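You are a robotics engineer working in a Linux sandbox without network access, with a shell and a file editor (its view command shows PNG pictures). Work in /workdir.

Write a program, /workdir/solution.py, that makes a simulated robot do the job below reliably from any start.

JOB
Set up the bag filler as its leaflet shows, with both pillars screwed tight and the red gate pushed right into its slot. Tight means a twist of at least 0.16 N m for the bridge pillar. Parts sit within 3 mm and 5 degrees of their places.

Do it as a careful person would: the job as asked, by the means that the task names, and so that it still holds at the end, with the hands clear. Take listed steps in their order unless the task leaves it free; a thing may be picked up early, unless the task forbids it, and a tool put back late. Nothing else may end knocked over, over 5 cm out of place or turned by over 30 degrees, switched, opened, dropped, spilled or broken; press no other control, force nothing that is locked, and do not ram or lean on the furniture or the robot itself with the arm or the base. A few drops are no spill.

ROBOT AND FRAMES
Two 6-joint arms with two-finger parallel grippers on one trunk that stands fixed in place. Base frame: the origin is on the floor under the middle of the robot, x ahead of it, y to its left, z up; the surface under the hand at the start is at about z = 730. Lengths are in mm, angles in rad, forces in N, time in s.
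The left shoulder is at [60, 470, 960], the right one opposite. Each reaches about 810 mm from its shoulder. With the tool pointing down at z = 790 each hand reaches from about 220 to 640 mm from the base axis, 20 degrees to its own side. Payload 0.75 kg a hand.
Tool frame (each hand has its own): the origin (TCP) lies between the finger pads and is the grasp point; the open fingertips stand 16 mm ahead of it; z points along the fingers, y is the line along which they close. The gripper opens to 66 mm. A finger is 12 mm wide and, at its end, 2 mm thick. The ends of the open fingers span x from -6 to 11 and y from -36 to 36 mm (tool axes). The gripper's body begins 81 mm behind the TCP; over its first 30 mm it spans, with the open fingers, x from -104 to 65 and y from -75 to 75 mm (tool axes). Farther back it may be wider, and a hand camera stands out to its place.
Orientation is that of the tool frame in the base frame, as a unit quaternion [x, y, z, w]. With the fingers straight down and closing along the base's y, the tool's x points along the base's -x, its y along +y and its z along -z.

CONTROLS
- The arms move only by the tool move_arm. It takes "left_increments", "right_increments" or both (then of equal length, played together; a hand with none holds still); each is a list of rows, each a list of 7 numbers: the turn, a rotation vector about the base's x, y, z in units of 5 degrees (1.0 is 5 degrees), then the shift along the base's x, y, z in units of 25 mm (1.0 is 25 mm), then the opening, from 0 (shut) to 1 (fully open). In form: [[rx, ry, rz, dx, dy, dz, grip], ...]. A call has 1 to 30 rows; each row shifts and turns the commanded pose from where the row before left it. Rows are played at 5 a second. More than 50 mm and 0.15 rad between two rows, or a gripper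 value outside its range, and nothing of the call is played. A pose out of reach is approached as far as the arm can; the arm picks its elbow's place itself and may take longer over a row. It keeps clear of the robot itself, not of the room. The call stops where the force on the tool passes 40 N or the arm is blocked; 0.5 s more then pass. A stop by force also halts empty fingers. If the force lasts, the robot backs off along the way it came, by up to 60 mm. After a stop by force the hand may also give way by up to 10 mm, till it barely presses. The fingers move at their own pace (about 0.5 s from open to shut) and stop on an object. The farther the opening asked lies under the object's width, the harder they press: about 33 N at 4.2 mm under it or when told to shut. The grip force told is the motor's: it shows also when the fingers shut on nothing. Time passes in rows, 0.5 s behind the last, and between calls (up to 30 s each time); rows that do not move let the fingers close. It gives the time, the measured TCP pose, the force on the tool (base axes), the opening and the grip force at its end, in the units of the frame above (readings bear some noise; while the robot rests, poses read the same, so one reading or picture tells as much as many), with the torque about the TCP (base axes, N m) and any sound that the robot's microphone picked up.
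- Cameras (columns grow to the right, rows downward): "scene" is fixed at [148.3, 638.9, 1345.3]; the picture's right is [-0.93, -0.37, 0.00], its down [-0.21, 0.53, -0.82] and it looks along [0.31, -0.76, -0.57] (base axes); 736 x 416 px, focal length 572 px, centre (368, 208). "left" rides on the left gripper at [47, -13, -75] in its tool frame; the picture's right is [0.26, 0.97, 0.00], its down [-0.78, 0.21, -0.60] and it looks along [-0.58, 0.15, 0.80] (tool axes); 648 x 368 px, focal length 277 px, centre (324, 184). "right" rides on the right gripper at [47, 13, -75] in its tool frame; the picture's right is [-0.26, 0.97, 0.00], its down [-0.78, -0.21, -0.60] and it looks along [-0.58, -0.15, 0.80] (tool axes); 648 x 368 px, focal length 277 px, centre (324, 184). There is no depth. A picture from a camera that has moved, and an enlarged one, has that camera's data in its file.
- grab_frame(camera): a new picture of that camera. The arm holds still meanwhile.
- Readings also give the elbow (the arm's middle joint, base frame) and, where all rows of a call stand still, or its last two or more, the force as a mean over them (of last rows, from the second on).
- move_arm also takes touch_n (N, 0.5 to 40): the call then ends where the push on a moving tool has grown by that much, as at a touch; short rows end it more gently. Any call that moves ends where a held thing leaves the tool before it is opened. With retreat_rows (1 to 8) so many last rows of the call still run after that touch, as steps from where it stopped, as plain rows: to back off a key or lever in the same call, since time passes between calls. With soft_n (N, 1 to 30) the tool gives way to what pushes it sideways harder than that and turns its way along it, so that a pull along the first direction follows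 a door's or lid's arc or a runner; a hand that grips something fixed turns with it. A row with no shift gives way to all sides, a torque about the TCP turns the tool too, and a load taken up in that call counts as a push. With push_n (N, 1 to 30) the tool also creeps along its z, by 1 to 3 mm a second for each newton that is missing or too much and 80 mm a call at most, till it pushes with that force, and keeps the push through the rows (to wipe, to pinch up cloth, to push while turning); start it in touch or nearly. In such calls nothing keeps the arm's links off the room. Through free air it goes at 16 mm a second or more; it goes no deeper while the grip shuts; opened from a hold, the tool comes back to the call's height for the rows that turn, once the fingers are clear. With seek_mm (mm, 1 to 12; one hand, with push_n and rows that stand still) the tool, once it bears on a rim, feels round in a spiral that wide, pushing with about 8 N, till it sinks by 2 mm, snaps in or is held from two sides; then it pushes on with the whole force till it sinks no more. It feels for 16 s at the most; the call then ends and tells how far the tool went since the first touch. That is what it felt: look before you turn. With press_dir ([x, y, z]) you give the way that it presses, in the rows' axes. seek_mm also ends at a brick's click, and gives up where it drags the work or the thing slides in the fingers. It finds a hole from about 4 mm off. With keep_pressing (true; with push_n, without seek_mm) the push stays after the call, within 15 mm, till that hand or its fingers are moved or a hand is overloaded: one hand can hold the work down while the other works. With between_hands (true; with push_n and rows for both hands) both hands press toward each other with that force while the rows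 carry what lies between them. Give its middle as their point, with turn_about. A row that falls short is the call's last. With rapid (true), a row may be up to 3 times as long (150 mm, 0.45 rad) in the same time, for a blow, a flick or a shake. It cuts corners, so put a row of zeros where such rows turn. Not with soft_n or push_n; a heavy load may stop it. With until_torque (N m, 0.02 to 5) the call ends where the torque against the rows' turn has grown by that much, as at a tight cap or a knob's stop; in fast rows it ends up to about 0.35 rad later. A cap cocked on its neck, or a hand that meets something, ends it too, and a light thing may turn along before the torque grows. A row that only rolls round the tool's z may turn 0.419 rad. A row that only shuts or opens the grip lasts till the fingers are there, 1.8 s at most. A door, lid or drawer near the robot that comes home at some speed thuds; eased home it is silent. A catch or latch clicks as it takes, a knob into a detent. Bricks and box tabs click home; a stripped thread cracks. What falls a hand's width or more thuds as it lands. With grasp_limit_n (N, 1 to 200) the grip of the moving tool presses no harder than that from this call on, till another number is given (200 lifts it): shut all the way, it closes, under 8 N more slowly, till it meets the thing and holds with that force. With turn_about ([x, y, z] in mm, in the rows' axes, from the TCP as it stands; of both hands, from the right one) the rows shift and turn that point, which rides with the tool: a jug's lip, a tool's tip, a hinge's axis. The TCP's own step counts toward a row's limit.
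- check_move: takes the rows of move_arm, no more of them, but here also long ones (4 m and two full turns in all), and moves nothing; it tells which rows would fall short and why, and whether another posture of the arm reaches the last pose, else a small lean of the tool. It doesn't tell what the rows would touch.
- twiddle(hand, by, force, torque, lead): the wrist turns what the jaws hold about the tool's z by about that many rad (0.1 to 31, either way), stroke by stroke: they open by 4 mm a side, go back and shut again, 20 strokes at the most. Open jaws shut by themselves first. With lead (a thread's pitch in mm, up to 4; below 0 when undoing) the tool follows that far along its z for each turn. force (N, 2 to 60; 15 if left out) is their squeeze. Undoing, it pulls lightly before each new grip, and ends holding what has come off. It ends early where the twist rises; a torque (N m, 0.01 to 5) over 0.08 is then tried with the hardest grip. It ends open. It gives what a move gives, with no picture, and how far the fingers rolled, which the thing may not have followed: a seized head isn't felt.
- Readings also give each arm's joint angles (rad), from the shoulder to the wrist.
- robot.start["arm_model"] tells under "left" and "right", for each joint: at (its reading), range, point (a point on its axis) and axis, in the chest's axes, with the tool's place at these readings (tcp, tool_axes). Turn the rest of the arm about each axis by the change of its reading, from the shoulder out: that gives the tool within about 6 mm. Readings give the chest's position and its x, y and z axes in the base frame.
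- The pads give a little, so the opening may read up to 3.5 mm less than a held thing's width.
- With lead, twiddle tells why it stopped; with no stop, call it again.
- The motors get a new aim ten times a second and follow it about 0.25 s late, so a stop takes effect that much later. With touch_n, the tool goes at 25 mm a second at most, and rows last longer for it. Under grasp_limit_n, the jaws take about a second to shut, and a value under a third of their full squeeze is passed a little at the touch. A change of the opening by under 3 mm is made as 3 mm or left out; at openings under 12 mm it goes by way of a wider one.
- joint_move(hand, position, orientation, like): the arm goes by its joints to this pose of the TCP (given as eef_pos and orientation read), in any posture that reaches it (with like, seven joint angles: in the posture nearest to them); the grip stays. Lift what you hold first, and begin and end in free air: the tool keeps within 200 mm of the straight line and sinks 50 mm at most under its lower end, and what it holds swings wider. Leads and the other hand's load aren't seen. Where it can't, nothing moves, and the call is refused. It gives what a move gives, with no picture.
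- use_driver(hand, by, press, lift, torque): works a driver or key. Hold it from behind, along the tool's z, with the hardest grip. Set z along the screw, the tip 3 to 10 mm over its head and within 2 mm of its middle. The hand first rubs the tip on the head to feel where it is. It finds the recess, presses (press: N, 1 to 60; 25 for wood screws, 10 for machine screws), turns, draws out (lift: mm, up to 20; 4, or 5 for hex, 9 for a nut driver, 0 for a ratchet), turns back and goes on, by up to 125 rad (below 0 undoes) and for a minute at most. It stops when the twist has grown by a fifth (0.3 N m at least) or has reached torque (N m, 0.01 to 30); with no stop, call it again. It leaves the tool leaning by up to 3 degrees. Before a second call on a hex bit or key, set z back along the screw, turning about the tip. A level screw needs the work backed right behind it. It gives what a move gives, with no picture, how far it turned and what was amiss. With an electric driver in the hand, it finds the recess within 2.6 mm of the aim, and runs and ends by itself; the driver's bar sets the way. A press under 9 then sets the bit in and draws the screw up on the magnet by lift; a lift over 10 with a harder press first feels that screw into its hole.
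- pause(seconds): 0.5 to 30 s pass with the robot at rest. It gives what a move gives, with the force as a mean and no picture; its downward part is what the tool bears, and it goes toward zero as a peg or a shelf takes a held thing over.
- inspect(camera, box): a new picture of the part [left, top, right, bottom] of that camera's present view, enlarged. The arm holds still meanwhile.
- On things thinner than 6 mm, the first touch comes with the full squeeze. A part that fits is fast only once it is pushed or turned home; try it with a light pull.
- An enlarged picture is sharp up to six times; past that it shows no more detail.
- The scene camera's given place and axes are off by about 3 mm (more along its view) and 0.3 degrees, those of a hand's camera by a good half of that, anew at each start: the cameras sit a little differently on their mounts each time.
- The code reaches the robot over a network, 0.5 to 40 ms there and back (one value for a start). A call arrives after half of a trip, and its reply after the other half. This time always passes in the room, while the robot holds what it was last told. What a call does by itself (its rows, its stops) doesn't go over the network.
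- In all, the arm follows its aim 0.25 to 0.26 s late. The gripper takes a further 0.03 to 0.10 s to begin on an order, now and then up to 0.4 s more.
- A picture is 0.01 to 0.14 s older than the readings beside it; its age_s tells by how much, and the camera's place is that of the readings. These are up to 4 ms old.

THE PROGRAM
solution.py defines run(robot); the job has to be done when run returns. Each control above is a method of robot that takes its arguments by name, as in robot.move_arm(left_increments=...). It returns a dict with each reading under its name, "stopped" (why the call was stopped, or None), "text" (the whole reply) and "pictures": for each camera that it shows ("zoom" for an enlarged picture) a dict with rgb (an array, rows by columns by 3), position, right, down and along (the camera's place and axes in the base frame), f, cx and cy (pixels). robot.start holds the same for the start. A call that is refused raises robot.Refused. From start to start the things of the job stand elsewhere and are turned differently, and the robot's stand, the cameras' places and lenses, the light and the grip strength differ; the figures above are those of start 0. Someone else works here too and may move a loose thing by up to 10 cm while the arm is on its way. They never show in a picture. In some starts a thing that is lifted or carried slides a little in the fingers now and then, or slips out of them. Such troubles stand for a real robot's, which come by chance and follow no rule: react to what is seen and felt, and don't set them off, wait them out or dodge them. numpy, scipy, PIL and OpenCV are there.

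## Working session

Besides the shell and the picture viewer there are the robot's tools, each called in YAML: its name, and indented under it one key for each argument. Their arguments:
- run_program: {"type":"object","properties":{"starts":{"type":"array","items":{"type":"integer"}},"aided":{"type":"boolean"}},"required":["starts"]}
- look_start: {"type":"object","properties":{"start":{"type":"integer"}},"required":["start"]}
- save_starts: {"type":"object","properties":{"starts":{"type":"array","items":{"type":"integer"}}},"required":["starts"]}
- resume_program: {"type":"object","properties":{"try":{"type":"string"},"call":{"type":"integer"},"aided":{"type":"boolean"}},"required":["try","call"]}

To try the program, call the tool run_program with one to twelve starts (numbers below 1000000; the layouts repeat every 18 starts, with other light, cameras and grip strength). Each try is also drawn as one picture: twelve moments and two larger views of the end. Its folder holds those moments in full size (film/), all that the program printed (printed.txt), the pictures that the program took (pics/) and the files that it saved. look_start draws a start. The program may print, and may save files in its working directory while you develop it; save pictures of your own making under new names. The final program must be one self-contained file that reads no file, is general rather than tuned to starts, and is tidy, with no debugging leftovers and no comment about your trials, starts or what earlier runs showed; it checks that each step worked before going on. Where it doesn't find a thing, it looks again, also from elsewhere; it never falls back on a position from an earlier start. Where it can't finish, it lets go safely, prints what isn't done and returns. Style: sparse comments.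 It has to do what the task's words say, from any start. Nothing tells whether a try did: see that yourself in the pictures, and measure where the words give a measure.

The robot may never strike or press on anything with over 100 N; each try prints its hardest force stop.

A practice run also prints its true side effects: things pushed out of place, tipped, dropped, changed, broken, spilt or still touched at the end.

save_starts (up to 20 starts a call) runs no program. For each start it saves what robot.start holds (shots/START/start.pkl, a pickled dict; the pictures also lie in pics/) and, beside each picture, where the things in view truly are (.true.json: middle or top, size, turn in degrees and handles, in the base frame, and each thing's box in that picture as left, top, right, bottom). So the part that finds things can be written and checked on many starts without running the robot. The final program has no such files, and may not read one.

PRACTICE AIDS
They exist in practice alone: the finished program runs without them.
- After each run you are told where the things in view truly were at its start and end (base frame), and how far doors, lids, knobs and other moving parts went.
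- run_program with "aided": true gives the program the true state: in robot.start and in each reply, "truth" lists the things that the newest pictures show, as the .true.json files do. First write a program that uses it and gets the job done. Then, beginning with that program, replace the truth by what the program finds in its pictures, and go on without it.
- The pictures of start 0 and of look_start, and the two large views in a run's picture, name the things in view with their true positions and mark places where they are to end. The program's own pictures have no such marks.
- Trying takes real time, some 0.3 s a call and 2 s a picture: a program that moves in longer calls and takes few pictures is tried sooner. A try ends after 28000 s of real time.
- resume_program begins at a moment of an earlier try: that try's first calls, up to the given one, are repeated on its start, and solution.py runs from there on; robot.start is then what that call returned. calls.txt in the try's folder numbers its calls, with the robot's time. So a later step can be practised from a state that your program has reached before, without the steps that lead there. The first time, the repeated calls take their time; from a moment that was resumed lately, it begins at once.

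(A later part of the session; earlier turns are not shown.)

```bash
cd /workdir && cat vis.py
```

```text
import cv2
import numpy as np
from scipy.spatial.transform import Rotation

EX, EY, EZ = np.eye(3)


def unit(v):
    return v / (np.linalg.norm(v, axis=-1, keepdims=True) + 1e-12)


def rot(v):
    return cv2.Rodrigues(np.asarray(v, float))[0]


def rotvec(R):
    return Rotation.from_matrix(R).as_rotvec()


def pose(p=(0, 0, 0), R=None):
    T = np.eye(4)
    T[:3, 3] = p
    if R is not None:
        T[:3, :3] = R
    return T


def flat(x, y, z, yaw=0.0):
    return pose((x, y, z), rot(EZ * yaw))


def inv(T):
    return np.linalg.inv(T)


def apply(T, P):
    return np.asarray(P) @ T[:3, :3].T + T[:3, 3]


def nudge(T, d):
    """T shifted by d[:3] and turned by d[3:] about its own origin, in the outer axes."""
    return pose(T[:3, 3] + d[:3], rot(d[3:]) @ T[:3, :3])


def gap(A, B):
    """The nudge that takes B to A."""
    return np.r_[A[:3, 3] - B[:3, 3], rotvec(A[:3, :3] @ B[:3, :3].T)]


def yaw_of(T):
    return np.arctan2(T[1, 0], T[0, 0])


BLUE, RED, YELLOW, WOOD, GREY, METAL, WHITE = range(7)
# Each colour is told from its surroundings by one mix of red, green and blue.
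MIX = np.array([[-1, 0, 1], [1, -1, 0], [.5, .5, -1], [1, 0, -1], [-1, 0, 1], [.6, .6, .6], [.6, .6, .6]], float)


class Box:
    def __init__(self, colour, lo, hi, round_by=0.0, lower_edges=True):
        self.colour, self.round, self.lower_edges = colour, round_by, lower_edges
        self.lo, self.hi = np.array(lo, float), np.array(hi, float)

    def edges(self, eye, step):
        lo, hi = self.lo + self.round, self.hi - self.round
        out = []
        for a in range(3):
            b, c = (a + 1) % 3, (a + 2) % 3
            n = int(np.clip((hi[a] - lo[a]) / step, 2, 60))
            along = lo[a] + (hi[a] - lo[a]) * (np.arange(n) + .7) / (n + .4)
            for sb in (-1, 1):
                for sc in (-1, 1):
                    if not self.lower_edges and ((b == 2 and sb < 0) or (c == 2 and sc < 0)):
                        continue
                    P = np.zeros((n, 3))
                    P[:, a], P[:, b], P[:, c] = along, (hi if sb > 0 else lo)[b], (hi if sc > 0 else lo)[c]
                    facing = int(sb * (eye[b] - P[0, b]) > self.round) + int(sc * (eye[c] - P[0, c]) > self.round)
                    if facing == 0 or (facing == 2 and self.round > .6):
                        continue
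                    T = np.tile(np.eye(3)[a], (n, 1))
                    corner = sb * np.eye(3)[b] + sc * np.eye(3)[c]
                    N = unit(np.cross(T[0], P[0] - eye))
                    N = N * np.sign(N @ corner + 1e-9)
                    P += self.round * (N if facing == 1 else corner * .7)
                    out.append((P, T, np.tile(N, (n, 1)), np.full(n, facing == 1)))
        return out

    def hides(self, P, eye, shrink):
        d = eye - P
        d = np.where(np.abs(d) < 1e-9, 1e-9, d)
        shrink = shrink + (self.round * .45 if shrink > 0 else 0)
        t1, t2 = (self.lo + shrink - P) / d, (self.hi - shrink - P) / d
        return np.maximum(np.minimum(t1, t2).max(1), 0) < np.minimum(np.maximum(t1, t2).min(1), 1)

    def distance(self, P):
        d = np.maximum(self.lo - P, P - self.hi)
        return np.linalg.norm(np.maximum(d, 0), axis=1) + np.minimum(d.max(1), 0)


class Lathe:
    """A turned solid: (radius, height) pairs from the bottom up, and further circles on its top."""

    def __init__(self, colour, profile, at=(0, 0), circles=(), smooth=(), solid=True):
        self.colour, self.profile, self.circles = colour, np.array(profile, float).reshape(-1, 2), circles
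        self.at, self.smooth, self.solid = np.array([at[0], at[1], 0.0]), smooth, solid

    def edges(self, eye, step):
        eye = eye - self.at
        out = []

        def ring(r, z):
            n = int(np.clip(2 * np.pi * r / step, 12, 90))
            a = np.arange(n) * 2 * np.pi / n
            U = np.c_[np.cos(a), np.sin(a), 0 * a]
            return U, U * r + EZ * z, np.cross(EZ, U)

        for r, z in self.circles:
            U, P, T = ring(r, z)
            out.append((P + self.at, T, U, np.zeros(len(P), bool)))
        if not len(self.profile):
            return out
        d = np.diff(self.profile, axis=0)
        normals = np.vstack([[0, -1], unit(np.c_[d[:, 1], -d[:, 0]]), [0, 1]])
        for i, (r, z) in enumerate(self.profile):
            U, P, T = ring(r, z)
            n0, n1 = (U * n[0] + EZ * n[1] for n in normals[i:i + 2])
            facing = sum((((eye - P) * n).sum(1) > 0).astype(int) for n in (n0, n1))
            keep = facing == 1 if i in self.smooth else facing > 0
            out.append((P[keep] + self.at, T[keep], (n0 + n1)[keep], facing[keep] == 1))
        for (r0, z0), (r1, z1), (nr, nz) in zip(self.profile, self.profile[1:], normals[1:]):
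            c = (r0 * nr - (eye[2] - z0) * nz) / (nr * np.hypot(*eye[:2]) + 1e-9) if nr > .2 else 2
            n = int(np.hypot(r1 - r0, z1 - z0) / step + .5)
            if abs(c) < .98 and n:
                for a in np.arctan2(eye[1], eye[0]) + np.array([-1, 1]) * np.arccos(c):
                    u = np.array([np.cos(a), np.sin(a), 0])
                    A, B = u * r0 + EZ * z0, u * r1 + EZ * z1
                    P = A + np.outer((np.arange(n) + .5) / n, B - A)
                    out.append((P + self.at, np.tile(unit(B - A), (n, 1)), np.tile(u * nr + EZ * nz, (n, 1)), np.ones(n, bool)))
        return out

    def hides(self, P, eye, shrink):
        hit = np.zeros(len(P), bool)
        if not self.solid:
            return hit
        P, d = P - self.at, eye - P
        dz = np.where(np.abs(d[:, 2]) < 1e-9, 1e-9, d[:, 2])
        for (r0, z0), (r1, z1) in zip(self.profile, self.profile[1:]):
            if z1 - z0 < 1:
                continue
            k = (r1 - r0) / (z1 - z0)
            ta, tb = (z0 + shrink - P[:, 2]) / dz, (z1 - shrink - P[:, 2]) / dz
            lo, hi = np.maximum(np.minimum(ta, tb), 0), np.minimum(np.maximum(ta, tb), 1)
            r, dr = r0 - shrink + k * (P[:, 2] - z0), k * dz
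            a = (d[:, :2] ** 2).sum(1) - dr ** 2
            b = (P[:, :2] * d[:, :2]).sum(1) - r * dr
            c = (P[:, :2] ** 2).sum(1) - r ** 2
            for t in (lo, hi, np.clip(-b / np.where(np.abs(a) < 1e-9, 1e-9, a), lo, hi)):
                hit |= (lo < hi) & (a * t * t + 2 * b * t + c < 0)
        return hit

    def distance(self, P):
        if not len(self.profile):
            return np.full(len(P), 1e3)
        r, z = np.hypot(*(P - self.at)[:, :2].T), P[:, 2]
        best = np.full(len(P), 1e3)
        for (r0, z0), (r1, z1) in zip(self.profile, self.profile[1:]):
            if z1 > z0:
                side = (r - np.interp(z, (z0, z1), (r0, r1))) * (z1 - z0) / np.hypot(r1 - r0, z1 - z0)
                d = np.c_[side, np.maximum(z0 - z, z - z1)]
                best = np.minimum(best, np.linalg.norm(np.maximum(d, 0), axis=1) + np.minimum(d.max(1), 0))
        return best


class Thing:
    def __init__(self, name, shape, T=None):
        self.name, self.shape, self.T, self.last = name, shape, T, None
        self.round = isinstance(shape[0], Lathe)

    def distance(self, P):
        P = apply(inv(self.T), P)
        return np.min([solid.distance(P) for solid in self.shape], axis=0)


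class Picture:
    def __init__(self, data):
        self.rgb = np.asarray(data["rgb"]).astype(np.float32)
        self.f, self.centre = float(data["f"]), np.array([data["cx"], data["cy"]], float) - .5
        axes = np.array([data["right"], data["down"], data["along"]], float).T
        self.told = pose(data["position"], Rotation.from_matrix(axes).as_matrix())
        self.size = np.array(self.rgb.shape[1::-1])
        self.soft = cv2.GaussianBlur(self.rgb, (0, 0), .7)
        self.blocked = np.zeros(self.rgb.shape[:2], np.uint8)

    def project(self, C):
        return C[..., :2] / np.maximum(C[..., 2:], 1e-3) * self.f + self.centre

    def sample(self, image, uv):
        uv = uv.astype(np.float32)
        return cv2.remap(image, uv[..., 0], uv[..., 1], cv2.INTER_LINEAR, borderMode=cv2.BORDER_REPLICATE)


def outline(pic, cam, thing, others, spacing=5.0):
    """Points on those edges of a thing that the picture should show."""
    rel = inv(cam) @ thing.T
    eye = inv(rel)[:3, 3]
    parts = []
    for k, solid in enumerate(thing.shape):
        if solid.colour is None:
            continue
        middle = (solid.lo + solid.hi) / 2 if isinstance(solid, Box) else solid.at + EZ * 20
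        step = max(spacing * np.linalg.norm(eye - middle) / pic.f, .6)
        parts += [(*e, np.full(len(e[0]), solid.colour), np.full(len(e[0]), k)) for e in solid.edges(eye, step)]
    P, T, N, rim, colour, index = (np.concatenate(x) for x in zip(*parts))
    C = apply(rel, P)
    uv = pic.project(C)
    keep = (C[:, 2] > 15) & (uv > 3).all(1) & (uv < pic.size - 4).all(1)
    keep[keep] = pic.blocked[uv[keep, 1].astype(int), uv[keep, 0].astype(int)] == 0
    for other in [thing] + [o for o in others if o is not thing and o.T is not None]:
        to = inv(other.T) @ thing.T
        for solid in other.shape:
            if keep.any():
                keep[keep] = ~solid.hides(apply(to, P[keep]), apply(to, eye), .3)
    P, T, N, rim, colour, index, C, uv = (x[keep] for x in (P, T, N, rim, colour, index, C, uv))
    t = unit(pic.project(C + .1 * T @ rel[:3, :3].T) - uv)
    n = np.c_[t[:, 1], -t[:, 0]]
    n *= np.where(((pic.project(C + .1 * N @ rel[:3, :3].T) - uv) * n).sum(1) < 0, -1, 1)[:, None]
    return dict(P=P, uv=uv, n=n, rim=rim, colour=colour, index=index)


def edge_strength(pic, E, offsets):
    """How much of an edge lies at each offset along each point's normal."""
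    n = E["n"][:, None]
    t = n[..., ::-1] * [1, -1]
    at = E["uv"][:, None] + n * offsets[None, :, None]
    slope = sum(pic.sample(pic.soft, at + t * k - n * .75) - pic.sample(pic.soft, at + t * k + n * .75) for k in (-1.3, 0, 1.3)) / 3
    own = (slope * MIX[E["colour"]][:, None]).sum(2)
    any_edge = np.linalg.norm(slope, axis=2) * .6
    coloured = (E["colour"] < METAL)[:, None]
    return np.where(coloured & E["rim"][:, None], np.maximum(own, 0), any_edge)


def find_edges(pic, E, reach):
    """The offset of the likeliest edge from each point, and a weight for it."""
    if not len(E["uv"]):
        return np.zeros(0), np.zeros(0)
    step = .5 if reach < 7 else 1.0
    offsets = np.arange(-reach, reach + .01, step)
    S = edge_strength(pic, E, offsets)
    peak = np.zeros(S.shape, bool)
    peak[:, 1:-1] = (S[:, 1:-1] >= S[:, :-2]) & (S[:, 1:-1] > S[:, 2:])
    score = np.where(peak, S / (S + 12), 0) * np.exp(-(offsets / reach) ** 2)
    k = np.clip(score.argmax(1), 1, len(offsets) - 2)
    i = np.arange(len(k))
    a, b, c = S[i, k - 1], S[i, k], S[i, k + 1]
    shift = offsets[k] + step * np.clip(.5 * (a - c) / np.minimum(a - 2 * b + c, -1e-6), -.5, .5)
    return shift, np.where(peak[i, k] & (b > 2.5), b * b / (b * b + 50), 0)


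def pixel_slopes(pic, cam, W, n, about):
    """How far world points move along their normals in the picture per nudge about a point."""
    C = apply(inv(cam), W)
    g = np.c_[n, -(n * C[:, :2]).sum(1) / C[:, 2]] * (pic.f / C[:, 2:]) @ cam[:3, :3].T
    return np.c_[g, np.cross(W - about, g)]


BOARD_TOP, BASE_TOP, STUD_TOP, STUD_Y = 739.0, 16.0, 28.0, 68.0
SHAPES = dict(
    board=[Box(GREY, (-159.5, -269.5, -1), (159.5, 269.5, 0)), Box(WOOD, (80, 135, 0), (120, 235, 16)),
           Box(WOOD, (60, -220, 0), (120, -160, 20)),
           Box(WOOD, (-100, 40, 0), (-50, 50, 18), 1), Box(WOOD, (-100, -50, 0), (-50, -40, 18), 1),
           Box(WOOD, (-79, 203, 0), (-71, 253, 12), 1), Box(WOOD, (-34, 203, 0), (-26, 253, 12), 1)],
    base=[Box(BLUE, (-49.8, -94.8, 2.2), (49.8, 94.8, 16.2), 3), Lathe(BLUE, [(31, 16), (31, 23)], circles=[(27.6, 23)])]
    + [Lathe(METAL, [(4, 16), (4, 27), (3.1, 28)], at=(0, y), smooth=(1, 2)) for y in (-STUD_Y, STUD_Y)],
    pillar=[Lathe(METAL, [(12, 0), (12, 47), (12.1, 48), (12.1, 82)], smooth=(2,)),
            Lathe(METAL, [(6, 82), (6, 95.8), (4.5, 99)], smooth=(1,))],
    cup=[Lathe(METAL, [(25.5, 0), (25.4, 38)], circles=[(23.4, 38)])],
    bridge=[Box(BLUE, (-15, -83, 16), (15, 83, 31)), Box(BLUE, (-23, -23, 16.2), (23, 23, 38)),
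            Box(BLUE, (-33, -23, 16.2), (-22, 23, 20.7)), Lathe(BLUE, [], circles=[(15.5, 38)])]
    + [Lathe(BLUE, [], at=(0, y), circles=[(6.3, 31)]) for y in (-STUD_Y, STUD_Y)] + [Lathe(None, [(15, 0), (15, 16)])],
    gate=[Box(RED, (-29.5, -17, 0), (36.4, 17, 3)), Box(RED, (-37.4, -12, 0), (-29.4, 12, 24), 2.1)],
    hopper=[Lathe(WHITE, [(18, 12), (18, 20), (42, 52), (42, 70)], circles=[(39.1, 70)], smooth=(1, 2)),
            Lathe(None, [(15, 0), (15, 12)])],
    cover=[Lathe(YELLOW, [(43, 7), (43, 10)]), Lathe(YELLOW, [(10.8, 10), (11.7, 23), (11.5, 27), (9.9, 30)], smooth=(1, 2)),
           Lathe(None, [(38, 0), (38, 7)])])

# One finger as two convex pieces, in tool axes, with y counted outward from its pad.
FINGER = [np.array([(x, y, z) for x, z, ys in piece for y in ys], float) for piece in (
    [(10.5, 14, (0, 2.5)), (-1.5, 14, (0, 2.5)), (22, -44, (3.5, 20)), (-28, -44, (3.5, 20))],
    [(21, -42, (4, 21)), (29, -49, (4, 23)), (30, -56, (4, 25)), (27, -63, (4, 26)), (22, -66, (4, 27)),
     (-28, -44, (4, 21)), (-33, -62, (4, 26))])]


def mask_fingers(pic, mount, width):
    for side in (-1, 1):
        for piece in FINGER:
            P = (piece + EY * width / 2) * [1, side, 1]
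            hull = cv2.convexHull(pic.project(apply(inv(mount), P)).clip(-2e4, 2e4).astype(np.int32))
            cv2.fillConvexPoly(pic.blocked, hull, 1)
    grow = int(pic.f / 277 * 7) * 2 + 1
    pic.blocked = cv2.dilate(pic.blocked, np.ones((grow, grow), np.uint8))


def solve_robust(J, shift, weight, prior, pull, scale):
    x = np.zeros(J.shape[1])
    for _ in range(4):
        w = weight / (1 + ((shift - J @ x) / scale) ** 2) ** 2
        H = J.T @ (J * w[:, None])
        x = np.linalg.solve(H + prior, J.T @ (w * shift) + prior @ pull)
    return x, H


def slide_to_fit(pic, cam, things, others, reach):
    """Turns the camera so that the coloured outlines fall on the picture's edges."""
    Es = [outline(pic, cam, t, others, 9) for t in things]
    E = {k: np.concatenate([e[k] for e in Es]) for k in Es[0]}
    E = {k: v[E["rim"] & (E["colour"] < METAL)] for k, v in E.items()}
    if len(E["uv"]) < 15:
        return cam
    span = int(reach * 1.5) + 12
    S = edge_strength(pic, E, np.arange(-span, span + 1.0))
    S = cv2.GaussianBlur((S / (S + 15)).astype(np.float32), (9, 1), 1.5)
    grid = np.arange(-reach, reach + 1, 2.0)
    moves = np.array([(u, v, a) for u in grid for v in grid for a in np.linspace(-1, 1, 9) * reach / 600])
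    arm = E["uv"] - pic.centre
    ray = np.c_[arm / pic.f, np.ones(len(arm))]
    J = pixel_slopes(pic, np.eye(4), ray, E["n"], np.zeros(3))[:, 3:]
    turns = np.c_[-moves[:, 1] / pic.f, moves[:, 0] / pic.f, moves[:, 2]]
    k = np.clip(np.rint(J @ turns.T).astype(int) + span, 0, 2 * span)
    score = S[np.arange(len(S))[:, None], k].mean(0) * (1 - .1 * (moves[:, :2] ** 2).sum(1) / reach ** 2)
    return cam @ pose(R=rot(-turns[score.argmax()]))


def fit_camera(pics, cam, things, others, reaches, sigma, guess=None):
    """The camera's pose from things of known place, with the share of their edges that was found."""
    prior = np.diag(1 / np.repeat(sigma, 3) ** 2)
    guess = cam if guess is None else guess
    H, share, count = np.zeros((6, 6)), 0.0, 0
    for reach in reaches:
        rows = []
        for pic in pics:
            for thing in things:
                E = outline(pic, cam, thing, others)
                rows.append((-pixel_slopes(pic, cam, apply(thing.T, E["P"]), E["n"], cam[:3, 3]), *find_edges(pic, E, reach)))
        J, shift, weight = (np.concatenate(x) for x in zip(*rows))
        if len(shift) < 10:
            break
        x, H = solve_robust(J, shift, weight * .3, prior, gap(guess, cam), reach / 3)
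        cam = nudge(cam, x)
        good = (np.abs(shift - J @ x) < 1.2) & (weight > .2)
        share, count = good.mean(), good.sum()
    return cam, H, share, count


SCATTER = np.random.default_rng(0).normal(size=(6000, 6))


def shift_group(group, about, d):
    centre = apply(group[0].T, about)
    for thing in group:
        thing.T = nudge(pose(centre), d) @ pose(-centre) @ thing.T


def outlines(views, group, others, about, spacing):
    for pic, cam in views:
        for thing in group:
            E = outline(pic, cam, thing, others, spacing)
            if len(E["uv"]):
                yield pic, E, pixel_slopes(pic, cam, apply(thing.T, E["P"]), E["n"], apply(group[0].T, about))


def hunt(views, group, others, spread, about, span=45):
    """Tries many nudges at once and keeps the one that puts most of the outline on edges."""
    rows = [(J, edge_strength(pic, E, np.arange(-span, span + .1, .5))) for pic, E, J in outlines(views, group, others, about, 5)]
    if not rows:
        return
    J, S = (np.concatenate(x)[::sum(len(r[0]) for r in rows) // 300 + 1] for x in zip(*rows))
    S = np.pad(S * S / (S * S + 100), ((0, 0), (1, 1))).astype(np.float32)
    moves = np.vstack([np.zeros(6), SCATTER * spread])
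    for blur, shrink in ((4, .3), (2, .1), (1, 0)):
        k = np.clip(np.rint(2 * (J @ moves.T + span) + 1).astype(int), 0, S.shape[1] - 1)
        score = np.take_along_axis(cv2.GaussianBlur(S, (17, 1), blur), k, 1).mean(0)
        best = moves[np.argsort(score * (.004 * ((moves / spread) ** 2).sum(1) - 1))[:25]]
        moves = np.vstack([best, (best[:, None] + SCATTER[:150] * spread * shrink).reshape(-1, 6)])
    shift_group(group, about, best[0])


def fit_thing(views, thing, others, spread, about=(0, 0, 0), riders=()):
    """Moves a thing, with its riders, onto its edges in (picture, camera pose) views; gives the share and count found."""
    spread, group, guess = np.array(spread, float), [thing, *riders], thing.T @ pose(about)
    hunt(views, group, others, spread, about)
    if spread.max() > 3:
        hunt(views, group, others, spread / 3, about)
    for reach in (4, 2.5, 2):
        rows = [(J, *find_edges(pic, E, reach)) for pic, E, J in outlines(views, group, others, about, 4)]
        if sum(len(r[0]) for r in rows) < 6:
            return 0.0, 0
        J, shift, weight = (np.concatenate(x) for x in zip(*rows))
        x, _ = solve_robust(J, shift, weight * .3, np.diag(spread ** -2), gap(guess, thing.T @ pose(about)), reach / 3)
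        shift_group(group, about, x)
    good = (np.abs(shift - J @ x) < 1.2) & (weight > .2)
    return good.mean(), good.sum()


# The lines of a finger's silhouette, in the same terms, with the number of points to take on each.
FINGER_LINES = [((-13.8, 3.53, -20.3), (-1, -.04, 15.08), 14), ((-1, -.04, 15.08), (8.7, .09, 15.33), 4),
                ((9.04, 3.07, 13.35), (15.5, 16.5, -18.24), 12)]


def fit_mount(pic, mount, width):
    """Where the camera truly sits on the hand, from the dark outline of the fingers."""
    ends = [(np.array(a), np.array(b), (k + 1) / (n + 1)) for a, b, n in FINGER_LINES for k in range(n)]
    P = np.array([(a + (b - a) * t + EY * width / 2) * [1, side, 1] for side in (-1, 1) for a, b, t in ends])
    T = np.array([(b - a) * [1, side, 1] for side in (-1, 1) for a, b, t in ends])
    sides = np.repeat([-1, 1], len(ends))[:, None]
    grey, told = pic.soft.mean(2), mount
    prior = np.diag(1 / np.repeat([1.7, .003], 3) ** 2)
    for reach in (14, 9, 5, 3, 2):
        uv = pic.project(apply(inv(mount), P))
        n = unit(pic.project(apply(inv(mount), P + T * .01)) - uv)[:, ::-1] * [1, -1] * sides
        offsets = np.arange(-reach, reach + .01, .25)
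        out, near, inner = (pic.sample(grey, uv[:, None] + n[:, None] * (offsets + k)[:, None]) for k in (.75, -.75, -2.5))
        S = (out - near) * (inner < 120)
        x, _ = solve_robust(-pixel_slopes(pic, mount, P, n, mount[:3, 3]), offsets[S.argmax(1)], (S.max(1) > 10) * 2.0,
                            prior, gap(told, mount), reach / 3)
        mount = nudge(mount, x)
    return mount if np.mean((np.abs(offsets[S.argmax(1)]) < 1) & (S.max(1) > 10)) > .6 else None


TINTS = {BLUE: (-1, 0, 1), RED: (1, -1, 0), YELLOW: (0, 1, -1)}
# The height within each thing at which its footprint is the easiest to spot from above.
LEVELS = dict(base=12, pillar=81, cup=37, bridge=25, gate=1.5, hopper=69, cover=8.5)


def likely_places(views, thing, floor, others, count, step=2.0):
    """Matches a thing's footprint against the pictures, warped to a view from above."""
    level, colour = LEVELS[thing.name], thing.shape[0].colour
    X, Y = np.meshgrid(np.arange(140, 720, step), np.arange(-540, 440, step))
    W = np.dstack([X, Y, np.full(X.shape, floor + level)])

    def streaks(image):
        g = np.dstack([cv2.Sobel(image, cv2.CV_32F, *d) / 8 for d in ((1, 0), (0, 1))]) @ np.array([1, 1j])
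        return g * g / (np.abs(g) ** 2 + 9)

    total, cover = np.zeros(X.shape, complex), np.full(X.shape, .3)
    for pic, cam in views:
        C = apply(inv(cam), W)
        uv = pic.project(C)
        seen = (C[..., 2] > 20) & (uv > 3).all(2) & (uv < pic.size - 4).all(2) & (pic.sample(pic.blocked, uv) == 0)
        rgb = pic.sample(pic.soft, uv)
        total += seen * (np.clip(rgb @ TINTS[colour] / (rgb.mean(2) + 20), 0, 1) if colour in TINTS else streaks(rgb.mean(2)))
        cover += seen
    taken = np.zeros(X.shape, bool)
    for other in others:
        if other.T is not None and other.name in LEVELS and other is not thing:
            at = np.dstack([X, Y, np.full(X.shape, other.T[2, 3] + LEVELS[other.name])])
            taken |= other.distance(at.reshape(-1, 3)).reshape(X.shape) < 4
    image = total / cover * ~taken
    span = np.arange(-120, 121, step) if not thing.round else np.arange(-60, 61, step)
    patch = np.dstack([*np.meshgrid(span, span), np.full((len(span),) * 2, level)])
    yaws = [0.0] if thing.round else np.radians(np.arange(-90, 90, 7.5))
    scores = []
    for yaw in yaws:
        d = Thing("", thing.shape, flat(0, 0, 0, yaw)).distance(patch.reshape(-1, 3)).reshape(patch.shape[:2])
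        if colour in TINTS:
            inside, around = d <= 0, (d > 4) & (d < 14)
            kernel = inside / inside.sum() - .7 * around / around.sum()
        else:
            kernel = np.conj(streaks(cv2.GaussianBlur((d <= 0) * np.float32(20), (0, 0), .7)))
        scores.append(cv2.filter2D(image.real, -1, kernel.real + 0.0, borderType=cv2.BORDER_CONSTANT)
                      - cv2.filter2D(image.imag, -1, kernel.imag + 0.0, borderType=cv2.BORDER_CONSTANT))
    best, turn = np.where(taken, -1, np.max(scores, axis=0)), np.argmax(scores, axis=0)
    places = []
    for _ in range(count):
        k = np.unravel_index(best.argmax(), best.shape)
        places += [flat(X[k], Y[k], floor, yaws[turn[k]] + half) for half in ([0] if thing.round else [0, np.pi])]
        best[np.hypot(X - X[k], Y - Y[k]) < 25] = -1
    return places
```

```bash
cd /workdir && cat mon.py solution.py full.py g1.py br.sh ed.py
```

```text
"""Development monitor: wraps the job's methods to log what they do."""
import sys,time,traceback,functools
from dev import *
import job as J, vis as V, arm as A, plan as P
from job import *
from geo import draw,savem
def deg(d): return np.r_[d[:3],np.degrees(d[3:])]
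LOG=open('mon.txt','w'); S=dict(n=0,depth=0,robot=None)
def log(*a):
    print('%4d'%(S['robot'].n if S['robot'] else 0),' '*S['depth']+' '.join(('%.2f'%x if isinstance(x,(float,np.floating)) else str(x)) for x in a),file=LOG,flush=True)
def wrap(obj,name,after=None,before=None):
    f=getattr(obj,name)
    @functools.wraps(f)
    def g(*a,**k):
        st=before(*a,**k) if before else None
        S['depth']+=1
        try: r=f(*a,**k)
        except Exception as e:
            if not hasattr(e,'told'): e.told=1; log('!!',name,type(e).__name__,e)
            raise
        finally: S['depth']-=1
        if after: after(st,r,*a,**k)
        return r
    setattr(obj,name,g)
def truth(job,names=None):
    r=job.robot.grab_frame(camera='scene'); tr=r.get('truth')
    if tr is None: return
    tr=tr['things'] if isinstance(tr,dict) else tr
    log('TRUTH',' | '.join('%s %s y%d t%d z%d'%(t['name'].split()[-1],[int(c) for c in t['centre'][:2]],t['yaw']+90,t['tilt'],t['foot_top_z'][0]) for t in tr if (names is None or t['name'].split()[-1] in names) and 'leaflet' not in t['name']))
fits=[]
wrap(J,'fit_camera',lambda st,r,*a,**k: fits.append('cam %.2f/%d'%r[2:]))
wrap(J,'fit_thing',lambda st,r,*a,**k: fits.append('%s %.2f/%d'%(a[1].name,*r)))
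def take():
    s=' '.join(fits[-8:]); fits.clear(); return s
def look_b(job,arm,*a,**k): fits.clear(); return arm.pose,arm.hold,job.base.T
def look_a(st,r,job,arm,*a,**k):
    S['n']+=1; cv2.imwrite('o%03d.jpg'%S['n'],draw(r[0],r[1],job.things())[...,::-1])
    pickle.dump(dict(rgb=r[0].rgb.astype(np.uint8),f=r[0].f,centre=r[0].centre,blocked=np.packbits(r[0].blocked),cam=r[1],mount=arm.mount,hold=arm.hold,first=arm.first_hold,held=arm.held and arm.held.name,width=arm.width,things=[(t.name,t.T) for t in job.things()]),open('l%03d.pkl'%S['n'],'wb'))
    log('look',S['n'],arm.side[0],arm.pose[:3,3].round(1),'surp',deg(gap(arm.pose,st[0])),'base',deg(gap(job.base.T,st[2]))[[0,1,5]],take(),*(['hold',deg(gap(arm.hold@pose(apply(inv(arm.first_hold),PAD)),arm.first_hold@pose(apply(inv(arm.first_hold),PAD))))] if arm.held else []))
wrap(Job,'look',look_a,look_b)
wrap(Job,'watch',lambda st,r,job,arm,part,*a,**k: log('watch',part.name,part.T[:3,3],'moved',deg(gap(part.T,st)),take()),lambda job,arm,part,*a,**k: part.T)
wrap(Job,'spot',lambda st,r,job,views,part,*a,**k: log('spot',part.name,None if part.T is None else (part.T[:3,3],round(np.degrees(yaw_of(part.T)))),take()))
wrap(Job,'find_board',lambda st,r,job: log('board',job.board.T[:3,3],np.degrees(yaw_of(job.board.T)),take()))
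wrap(Arm,'settle',lambda st,r,arm,*a,**k: log('settle',S['robot'].n-st,deg(r)),lambda *a,**k:S['robot'].n)
wrap(Arm,'set_grip',lambda st,r,arm,w,**k: log('grip',w,arm.width,arm.squeeze,'shift',deg(gap(arm.pose,st))),lambda arm,*a,**k:arm.pose)
def play_a(st,r,arm,*a,**k):
    if r['stopped'] or r.get('sound'): log('** stopped',r['stopped'],'sound',r.get('sound'))
wrap(Arm,'play',play_a)
wrap(Job,'advance',lambda st,r,job,arm,at,a,*c,**k: log('advance',S['robot'].n-st,'to',a,'reached',r,'off',deg(gap(arm.pose,at(r))),'F',arm.force),lambda *a,**k:S['robot'].n)
tws=[]
wrap(Job,'twist',lambda st,r,job,arm: tws.append(r))
wrap(Job,'tighten',lambda st,r,job,arm,*a: (log('TIGHTEN',r,np.array(tws)),tws.clear()))
wrap(Job,'pillar_height',lambda st,r,*a: log('height',r))
def conf_a(st,r,job,arm,part,seat,*a,**k): log('confirm',part.name,deg(gap(part.T,job.base.T@seat)),take()); truth(job,('base',part.name))
wrap(Job,'confirm',conf_a)
def stg(s): return '%s t%d w%d az%d>%d to %s cost %.1f'%(s.arm.side,round(np.degrees(np.arccos(np.clip(-s.tool[2,2],-1,1)))),s.grip.width,np.degrees(yaw_of(s.pick)+s.grip.heading),np.degrees(yaw_of(s.place)+s.grip.heading),s.place[:3,3].round(),s.cost)
def grasp_a(st,r,job,part,stages): job.busy.first_hold=job.busy.hold
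wrap(Job,'grasp',grasp_a,lambda job,part,s: log('PICK',part.name,len(s),stg(s[0])))
Arm.first_hold=None
def rec_b(job,afresh): log('RECOVER',afresh); truth(job)
wrap(Job,'recover',None,rec_b)
wrap(Job,'notice_moves',lambda st,r,*a: log('others',take()))
wrap(Job,'lip_missing',lambda st,r,*a: r and log('lip missing'))
for n in('mount','set_pillar','slide_gate','prepare','finish','lift','travel','bring','enter_slot'): wrap(Job,n)
def att_a(st,r,job,*a,**k): save(job)
wrap(Job,'attempt',att_a)
wrap(J,'plan_strokes',lambda st,r,*a: log('STROKES',r[0].side,round(np.degrees(np.arccos(np.clip(-r[1][2,2],-1,1)))),np.degrees(r[2]),np.degrees(r[3])))
for n in('put','release','screw','survey'): wrap(Job,n,None,lambda *a,n=n,**k: log(n.upper()))
def zoom(job,arm,at,name,w=160):
    cam=arm.pose@arm.mount; C=apply(inv(cam),at); u,v=C[:2]/C[2]*277+[324,184]; h=w*368//648
    box=[int(np.clip(u-w/2,0,648-w)),int(np.clip(v-h/2,0,368-h))]; box+=[box[0]+w,box[1]+h]
    z=arm.picture(box); cv2.imwrite(name+'.png',z.rgb.astype(np.uint8)[...,::-1]); cv2.imwrite(name+'o.png',draw(z,cam,job.things())[...,::-1])
    pickle.dump((z,cam,[(t.name,t.T) for t in job.things()]),open(name+'.pkl','wb'))
def start(robot,n=0):
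    S['robot']=Log(robot); S['robot'].n=n; return S['robot']
def save(job):
    r=job.robot; job.robot=None
    for a in job.arms: a.robot=None
    pickle.dump(job,open('state_%d.pkl'%r.n,'wb')); log('STATE',r.n)
    job.robot=r
    for a in job.arms: a.robot=r
def restore(robot,folder,n):
    job=pickle.load(open('/workdir/runs/%s/state_%d.pkl'%(folder,n),'rb')); job.robot=start(robot,n)
    for a in job.arms: a.robot=job.robot
    for t in [job.board,job.base,*job.parts]: t.shape=SHAPES[t.name]; t.last=getattr(t,'last',None)
    job.blind=getattr(job,'blind',0); job.stages=getattr(job,'stages',[])
    return job
class Replay(Log):
    def __init__(s,robot,folder,upto):
        s.old=load('/workdir/runs/%s/log.pkl'%folder)[:upto+1]; s.r=robot; s.start=s.old[0][2]; s.Refused=robot.Refused if robot else Exception
        s.f=open('log.pkl','wb'); s.n=0; s.put('start',{},s.start)
    def __getattr__(s,name):
        def f(**k):
            s.n+=1
            if s.n<len(s.old):
                assert s.old[s.n][0]==name,(s.n,name,s.old[s.n][0])
                k,r=s.old[s.n][1:]
            else: r=getattr(s.r,name)(**k)
            s.put(name,k,r); return r
        return f
def replay(robot,folder,n):
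    S['robot']=Replay(robot,folder,n); return S['robot']
def yaws(job):
    tr=job.robot.grab_frame(camera='scene')['truth']
    return [(t['name'].split()[-1],[int(c) for c in t['centre'][:2]],int(t['yaw']+90)) for t in tr if 'base' in t['name'] or ('pillar' in t['name'] and t['foot_top_z'][0]>750)]
import sys; sys.path.insert(0,'/workdir')
from mon import *
def run(robot):
    job=restore(robot,'032_start1',600)
    try:
        seat = job.mounted[job.bridge] @ pose(MOUTH - NOSE + EX * SLOT_DEPTH)
        arm=job.bring(job.gate,seat); save(job)
        gh=job.gate_hand
        for side,roll,dip,yaw,x in ((0,0,0,0,0),(2,0,0,0,0),(-2,0,0,0,0),(0,1,0,0,0),(0,-1,0,0,0),(0,0,2,1,0),(0,0,-2,-1,0),(0,0,0,0,1.5),(0,0,0,0,-1.5),(0,0,0,0,0)):
            E=pose(NOSE+EY*side*arm.sign+EX*x,rot(np.radians([roll*arm.sign,dip,yaw*arm.sign])))@pose(-NOSE)
            job.gate_hand=lambda arm,*a,**k: gh(arm,*a,**k)@arm.hold@E@inv(arm.hold)
            try:
                job.enter_slot(arm)
                job.push_gate(arm)
                job.look(arm)
                log('RESULT',side,roll,dip,yaw,x,'depth',job.gate_depth(),'pitch',np.degrees(np.arctan2(inv(arm.hold)[0,2],-inv(arm.hold)[2,2])))
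            except Trouble as e: log('RESULT',side,roll,dip,yaw,x,e)
            job.back_off(arm); job.look(arm)
            del job.gate_hand
            if np.arctan2(inv(arm.hold)[0,2],-inv(arm.hold)[2,2])<.05:
                job.set_aside(arm); arm=job.bring(job.gate,seat)
        job.attempt(job.slide_gate)
    except: log(traceback.format_exc())
    truth(job)
import sys; sys.path.insert(0,'/workdir')
from mon import *
def run(robot):
    try: J.run(start(robot))
    except: log(traceback.format_exc())
    class R: robot=S['robot']
    truth(R); log('END')
import sys; from lk import *; from job import *
run=sys.argv[1]; L=load(folder(run)+'/log.pkl'); n0=int(sys.argv[2]); look_n=int(sys.argv[3]); a,b=int(sys.argv[4]),int(sys.argv[5]); side=sys.argv[6]
p,d,W=look(run,look_n); br=[t for t in W if t.name=='bridge'][0].T
told=lambda r: pose(r[side+'_eef_pos'],Rotation.from_quat(r[side+'_orientation']).as_matrix())
import re
call=[int(l.split()[0]) for l in open(folder(run)+'/mon.txt') if re.search(r'look %d '%look_n,l)][0]
E=d['cam']@inv(d['mount'])@inv(told([x[2] for x in L[:call-n0+1] if side+"_eef_pos" in x[2]][-1]))
order=None
for i in range(a,b+1):
    n,k,r=L[i-n0]
    if n!='move_arm': continue
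    G=inv(br)@E@told(r)@d['hold']; rows=np.array(k[side+'_increments']).sum(0)
    print(i,'nose',(apply(G,NOSE)-MOUTH).round(1),'rpy',np.degrees(rotvec(G[:3,:3])).round(1),'d',(rows[3:6]*25).round(1),(rows[:3]*5).round(1),'F',np.round(r[side+'_force']),'M',np.round(r[side+'_moment'],1))
#!/bin/bash
# brief view of runs: br.sh 032
for d in /workdir/runs/$1*; do [ -f $d/mon.txt ] || continue; echo "=== $(basename $d) $(tail -1 $d/mon.txt | cut -c1-5)"; grep -E "${2:-STROKES|TIGHTEN|confirm|!!|PICK|\*\*|RECOVER|Not done}" $d/mon.txt | grep -v 'r=f(' | sed 's/  */ /g' | cut -c1-${3:-150}; done
"""usage: python3 ed.py < patch ; blocks: @@ file \n old \n ==== \n new"""
import sys
ok=True
for blk in sys.stdin.read().split('@@ ')[1:]:
    f,rest=blk.split('\n',1); old,new=rest.split('====\n',1); s=open(f.strip()).read()
    if '\n....\n' in old:
        a,b=old.split('....\n'); i=s.find(a); j=s.find(b,i+len(a)) if i>=0 else -1
        if s.count(a)!=1 or j<0: print('FAIL range',f,repr(a[:60]),s.count(a)); ok=False; continue
        s=s[:i]+new+s[j+len(b):]
    elif s.count(old)!=1: print('FAIL',f,s.count(old),repr(old[:70])); ok=False; continue
    else: s=s.replace(old,new)
    open(f.strip(),'w').write(s)
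print('ok' if ok else 'ERRORS')
```

```bash
cd /workdir && sed 's/  */ /g' runs/037_start1/mon.txt | cut -c1-170 | head -90
```

```text
 600 PICK gate 2 left t0 w24 az0>0 to [344. 40. 739.] cost 0.9
 604 look 1 l [381.2 179. 884. ] surp [-0.32 0.31 0.4 0.01 -0.04 -0.02] base [0. 0. 0.] cam 0.96/141 base 0.61/11
 604 watch gate [415.15 179.2 750.46] moved [ 0.4 -0.26 -0.85 0. 0. -0.04] gate 0.91/80
 604 others gate 0.91/80
 605 grip 42 42.70 0.10 shift [ 1.35 -2.44 0.45 -0.23 0.01 0.02]
 607 look 2 l [383.5 180.8 822.4] surp [-0.18 0.46 0.51 0.02 -0.1 0.02] base [0. 0. 0.] cam 1.00/144 base 0.00/0 base 0.00/0
 607 watch gate [415.29 179.37 749.94] moved [ 0.14 0.17 -0.52 -0. 0. -0.2 ] gate 0.95/108
 607 settle 0 [ 0.39 -1.22 -3.46 -0.09 -0.02 -0.07]
 609 look 3 l [384.9 179.6 774.7] surp [ 0.04 0.26 -0.06 0.01 0.05 0. ] base [0. 0. 0.] cam 0.88/120 base 0.00/0 base 0.00/0
 609 watch gate [415.24 179.34 750.41] moved [-0.05 -0.03 0.47 -0. 0. 0.06] gate 0.86/134
 610 settle 1 [-0.19 -0.64 1.69 -0.16 -0.21 -0.14]
 611 grip 0 22.80 33.20 shift [-0.47 -0.23 -0.27 -0.12 0.27 -0.01]
 613 look 4 l [384.2 180. 807.5] surp [-0.15 -0.01 -0.09 -0. 0.01 0.01] base [0. 0. 0.] gate 0.95/56 gate 0.97/57 gate 0.97/57 gate 0.54/31 gate 0.52/32 cam 1.00/102 base
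 613 PUT
 616 look 5 l [311.6 38.1 797.2] surp [ 0.25 0.11 -0.27 -0.02 0.1 0.02] base [ 0.03 0. -0. ] gate 0.95/55 gate 0.95/55 gate 0.81/47 gate 0.54/31 gate 0.53/32 cam 1.00/139
 618 settle 1 [-0.77 -1.21 1.2 0.05 0.21 -0.16]
 620 advance 2 to 8 reached 6.19 off [-1.76 -0.18 0.17 -0.38 0.3 -0.36] F [-1. 1.2 2.8]
 621 look 6 l [309.8 39.8 768. ] surp [ 0.21 0.07 0.25 0.01 0.01 -0.01] base [0. 0. 0.] gate 0.95/55 gate 0.95/55 gate 0.95/56 gate 0.59/34 gate 0.67/39 cam 0.82/71 base 
 626 advance 5 to -6 reached -0.44 off [ 0.17 -1.13 0.01 -0.51 0.03 -0.01] F [-1.2 2.9 10.7]
 627 look 7 l [311.5 38.8 760.8] surp [-0.04 0.06 -0.04 0. -0.01 -0. ] base [0. 0. 0.] gate 0.95/55 gate 0.95/55 gate 0.97/57 gate 0.59/35 gate 0.68/39 cam 0.77/51 base 1
 627 RELEASE
 629 grip 42 41.80 0.00 shift [-0.53 -0.78 0.31 -0.21 0.07 -0.24]
 631 look 8 l [309.7 39.2 799.8] surp [ 0. -0.18 -0.47 -0.06 0.08 -0.05] base [ 0.06 0.04 -0.01] cam 0.97/181 base 1.00/40
 631 watch gate [343.9 37.8 738.79] moved [ 0.07 -1.8 -0.21 -0. 0. -0.56] gate 0.95/118
 631 PICK gate 1 right t12 w24 az0>0 to [501. -49. 842.] cost 2.2
 635 look 9 r [287.5 39.5 868.9] surp [-0.16 0.01 -0.28 -0.03 0.11 0.05] base [0.14 0.06 0.02] cam 0.89/519 base 0.82/317
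 635 watch gate [344.06 37.72 738.38] moved [ 0.16 -0.08 -0.41 -0. 0. -0.05] gate 0.95/79
 635 others cover 0.79/56 gate 0.94/78
 636 grip 42 41.60 0.10 shift [ 0.46 0.92 0.49 0.04 -0.17 -0.15]
 638 look 10 r [310. 37.2 809.1] surp [ 0.14 -0.26 0.09 -0.03 -0.01 -0.01] base [ 0.07 0.05 -0.02] cam 0.91/260 base 0.86/153
 638 watch gate [344.08 37.87 738.04] moved [ 0.03 0.15 -0.34 -0. 0. 0.07] gate 0.90/101
 638 settle 0 [ 0.97 1.08 -1.82 -0.13 -0.07 0.19]
 640 look 11 r [311.1 37.8 762.3] surp [-0.03 0.01 -0.12 -0.01 -0. 0.02] base [ 0.02 -0.08 -0.01] cam 0.79/158 base 0.83/91
 640 watch gate [343.97 38.02 738.56] moved [-0.11 0.15 0.53 -0. 0. 0.05] gate 0.80/115
 640 settle 0 [-0.22 0.64 0.55 0.42 -0.07 -0.13]
 641 grip 0 22.80 33.30 shift [ 1.27 2.51 -0.05 0.42 -0.34 -0.31]
 643 look 12 r [314.2 42.7 799.1] surp [ 0.09 -0.05 -0.45 -0.05 0.1 0.06] base [ 0.12 -0.08 -0.03] gate 0.80/43 gate 0.80/43 gate 0.80/41 gate 0.84/42 gate 0.81/42 cam 0.
 643 STATE 643
 646 look 13 r [412.4 -44.8 899.4] surp [-0.12 -0.09 -0.33 0.05 0.03 0.01] base [-0.09 0.14 0.04] gate 0.94/51 gate 0.94/51 gate 0.81/43 gate 0.83/43 gate 0.45/24 cam 0.9
 648 look 14 r [423.4 -41.8 887.9] surp [-0.13 -0.07 0.27 -0.03 0.02 0.01] base [-0.09 0.11 0. ] gate 0.94/51 gate 0.94/51 gate 0.81/43 gate 0.75/38 gate 0.40/19 cam 0.94
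 650 settle 2 [-0.03 0.71 -0.5 0.59 0.18 0.28]
 658 advance 8 to 1 reached -1.19 off [-0.84 -0.15 -0.35 -0.24 -0.27 0.04] F [-7.9 -8.9 0.4]
 671 !! enter_slot Trouble the gate does not go into its slot
 671 RESULT 0 0 0 0 0 the gate does not go into its slot
 674 look 15 r [439.9 -47.1 889.9] surp [-0.13 0.23 -0.04 -0. 0.05 -0. ] base [0. 0. 0.] gate 0.66/27 gate 0.79/30 gate 0.86/32 gate 0.49/17 gate 0.27/10 cam 0.69/158 bas
 677 look 16 r [407.4 -42.6 912. ] surp [ 0.03 0.11 0.1 0. -0.02 0.03] base [-0.28 -0.16 -0.02] gate 0.66/35 gate 0.84/43 gate 0.65/34 gate 0.41/22 gate 0.33/19 cam 0.93/
 679 look 17 r [416.9 -43.7 894.7] surp [-0.17 -0.06 0.16 -0.05 0.03 -0. ] base [0.09 0.11 0.02] gate 0.84/43 gate 0.86/44 gate 0.61/31 gate 0.44/21 gate 0.24/12 cam 0.89
 685 settle 6 [ 0.93 0.06 0.44 0.1 0.13 -0.14]
 690 advance 5 to 1 reached 0.84 off [ 0.07 0.48 -0.42 0.04 -0.34 0.06] F [0.5 0.9 2.7]
 703 !! enter_slot Trouble the gate does not go into its slot
 703 RESULT 2 0 0 0 0 the gate does not go into its slot
 707 look 18 r [406.9 -40.8 909.3] surp [-0.1 0.12 0.02 0.09 0. 0.04] base [ 0.09 -0.17 0.07] gate 0.78/40 gate 0.75/38 gate 0.63/32 gate 0.52/26 gate 0.35/20 cam 0.91/25
 710 look 19 r [405.1 -39.7 908.7] surp [-0.02 -0.07 -0.04 -0.02 0. -0.03] base [0.07 0.36 0.06] gate 0.82/42 gate 0.88/46 gate 0.65/33 gate 0.49/25 gate 0.36/21 cam 0.91
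 712 look 20 r [417.8 -39.7 895.3] surp [-0.05 0.06 0.09 0. -0. -0. ] base [-0.09 -0.13 0.02] gate 0.88/45 gate 0.86/44 gate 0.65/33 gate 0.40/17 gate 0.21/10 cam 0.90/24
 712 settle 0 [ 0.34 0.33 1.77 0.18 -0.22 -0.19]
 715 advance 3 to 1 reached 0.51 off [-1.02 -0.77 0.32 0.19 0.23 0.26] F [0.7 1.3 3.1]
 728 !! enter_slot Trouble the gate does not go into its slot
 728 RESULT -2 0 0 0 0 the gate does not go into its slot
 731 look 21 r [431. -37.7 912.1] surp [ 0. 0.02 0.01 -0. -0.01 0. ] base [-0.09 -0.04 0. ] gate 0.83/43 gate 0.82/41 gate 0.78/40 gate 0.56/28 gate 0.39/21 cam 0.89/308 
 734 look 22 r [401.8 -39.1 909.3] surp [-0.03 0.04 -0.03 0.02 -0.01 -0. ] base [ 0.1 -0.16 0.04] gate 0.88/43 gate 0.88/43 gate 0.69/35 gate 0.48/25 gate 0.35/21 cam 0.9
 736 look 23 r [418.2 -39.1 896.1] surp [-0.05 -0.02 0.02 0.01 -0. 0. ] base [ 0.08 0.03 -0.02] gate 0.88/44 gate 0.88/44 gate 0.69/35 gate 0.36/15 gate 0.23/11 cam 0.89/
 737 settle 1 [-0.2 -0.15 1.4 0.29 -0.02 -0.03]
 740 advance 3 to 1 reached -0.94 off [-0.92 -2.31 -0.06 -0.45 0.05 -0.18] F [2.6 3.3 2.2]
 752 !! enter_slot Trouble the gate does not go into its slot
 752 RESULT 0 1 0 0 0 the gate does not go into its slot
 755 look 24 r [427.2 -40.8 909.7] surp [ 0. -0.03 -0.06 -0.01 0.02 0.01] base [ 0.28 0.1 -0.02] gate 0.82/41 gate 0.82/41 gate 0.73/37 gate 0.51/26 gate 0.34/20 cam 0.88
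 758 look 25 r [403.3 -43.7 910. ] surp [ 0.03 -0.03 0. -0.02 -0.01 -0.01] base [-0.23 0.25 0.01] gate 0.88/44 gate 0.88/44 gate 0.73/37 gate 0.53/27 gate 0.37/21 cam 0.9
 760 look 26 r [417.3 -41.8 896.8] surp [ 0.01 0.06 0.01 0. -0. 0. ] base [-0.17 -0.27 0.01] gate 0.88/44 gate 0.88/44 gate 0.67/34 gate 0.43/18 gate 0.23/11 cam 0.90/242
 760 settle 0 [ 0.45 -0.01 0.55 0.14 -0.13 -0.06]
 766 advance 6 to 1 reached -0.02 off [-0.13 -0.37 0.15 -0.21 0.16 -0.05] F [0.2 1.4 2.6]
 779 !! enter_slot Trouble the gate does not go into its slot
 779 RESULT 0 -1 0 0 0 the gate does not go into its slot
 782 look 27 r [430.8 -38.2 909.5] surp [ 0.01 -0. -0.02 0.01 -0. 0.01] base [-0. -0.03 -0.01] gate 0.82/41 gate 0.81/42 gate 0.73/37 gate 0.57/28 gate 0.43/23 cam 0.90/3
 785 look 28 r [405.4 -39.1 914.7] surp [-0.04 0.02 -0. 0.01 -0.01 -0. ] base [ 0.13 -0.07 0.02] gate 0.90/45 gate 0.90/45 gate 0.65/33 gate 0.49/26 gate 0.35/21 cam 0.95
 787 look 29 r [419. -40.6 898.8] surp [-0.02 -0.02 0.03 -0. -0.01 -0. ] base [-0.07 0.15 -0. ] gate 0.92/46 gate 0.92/46 gate 0.67/34 gate 0.40/18 gate 0.22/11 cam 0.92/
 787 settle 0 [ 0.53 0.65 0.77 0.26 -0.04 -0.14]
 793 advance 6 to 1 reached 0.37 off [ 0.58 -0.05 0.04 -0.01 0.03 0.05] F [0.7 0.9 3.1]
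 806 !! enter_slot Trouble the gate does not go into its slot
 806 RESULT 0 0 2 1 0 the gate does not go into its slot
 809 look 30 r [430.8 -38.4 914.5] surp [-0.03 -0. 0.02 0.01 0. 0. ] base [ 0.05 -0.01 -0.01] gate 0.86/43 gate 0.86/43 gate 0.73/37 gate 0.51/26 gate 0.24/13 cam 0.88/28
 812 look 31 r [401.2 -41.6 907. ] surp [-0.04 0.02 -0.01 0. 0. -0.01] base [ 0.17 -0. 0.05] gate 0.88/44 gate 0.86/43 gate 0.78/40 gate 0.53/27 gate 0.36/21 cam 0.92/248
 814 look 32 r [415.8 -42.7 893.8] surp [ 0.01 -0.01 0.02 0.01 -0.01 -0. ] base [-0.28 -0. -0. ] gate 0.88/44 gate 0.87/45 gate 0.76/39 gate 0.43/18 gate 0.22/10 cam 0.90
 814 settle 0 [ 0.46 0.28 1.01 0.22 -0.19 -0.18]
 820 advance 6 to 1 reached -1.80 off [-0.59 -0.83 0.16 0.3 0.09 0.08] F [0.2 0.7 3.4]
 838 advance 4 to -1.50 reached 27.70 off [-0.11 6.03 3.9 1.75 2.65 1.67] F [-13.6 -11.3 4.9]
 840 look 33 r [431.2 -35.2 878.2] surp [-0.07 -0.04 -0.01 -0.05 0. -0. ] base [ 0.18 0.72 -0.11] gate 0.87/26 gate 0.85/28 gate 0.72/21 gate 0.34/10 gate 0.26/10 cam 0.9
 843 advance 3 to -1.50 reached 29.49 off [-0.41 8.4 1.53 1.85 2.02 1.61] F [-13.1 -11.8 4.1]
 845 look 34 r [430.3 -31.6 875.9] surp [ 0.02 0.03 0.03 0.02 -0.01 -0.01] base [-0.47 -0.3 0.14] gate 0.72/23 gate 0.86/30 gate 0.59/17 gate 0.37/10 gate 0.28/11 cam 1.0
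 849 advance 4 to -1.50 reached 30.71 off [-0.87 12.95 -1.09 1.42 0.08 1.34] F [-14.9 -12.9 3.5]
 851 look 35 r [430.1 -24.6 876.2] surp [ 0.01 0.01 0. 0.01 -0. -0. ] base [ 0.26 0.28 -0.09] gate 0.73/27 gate 0.82/32 gate 0.86/24 gate 0.31/11 gate 0.26/10 cam 0.98/10
```

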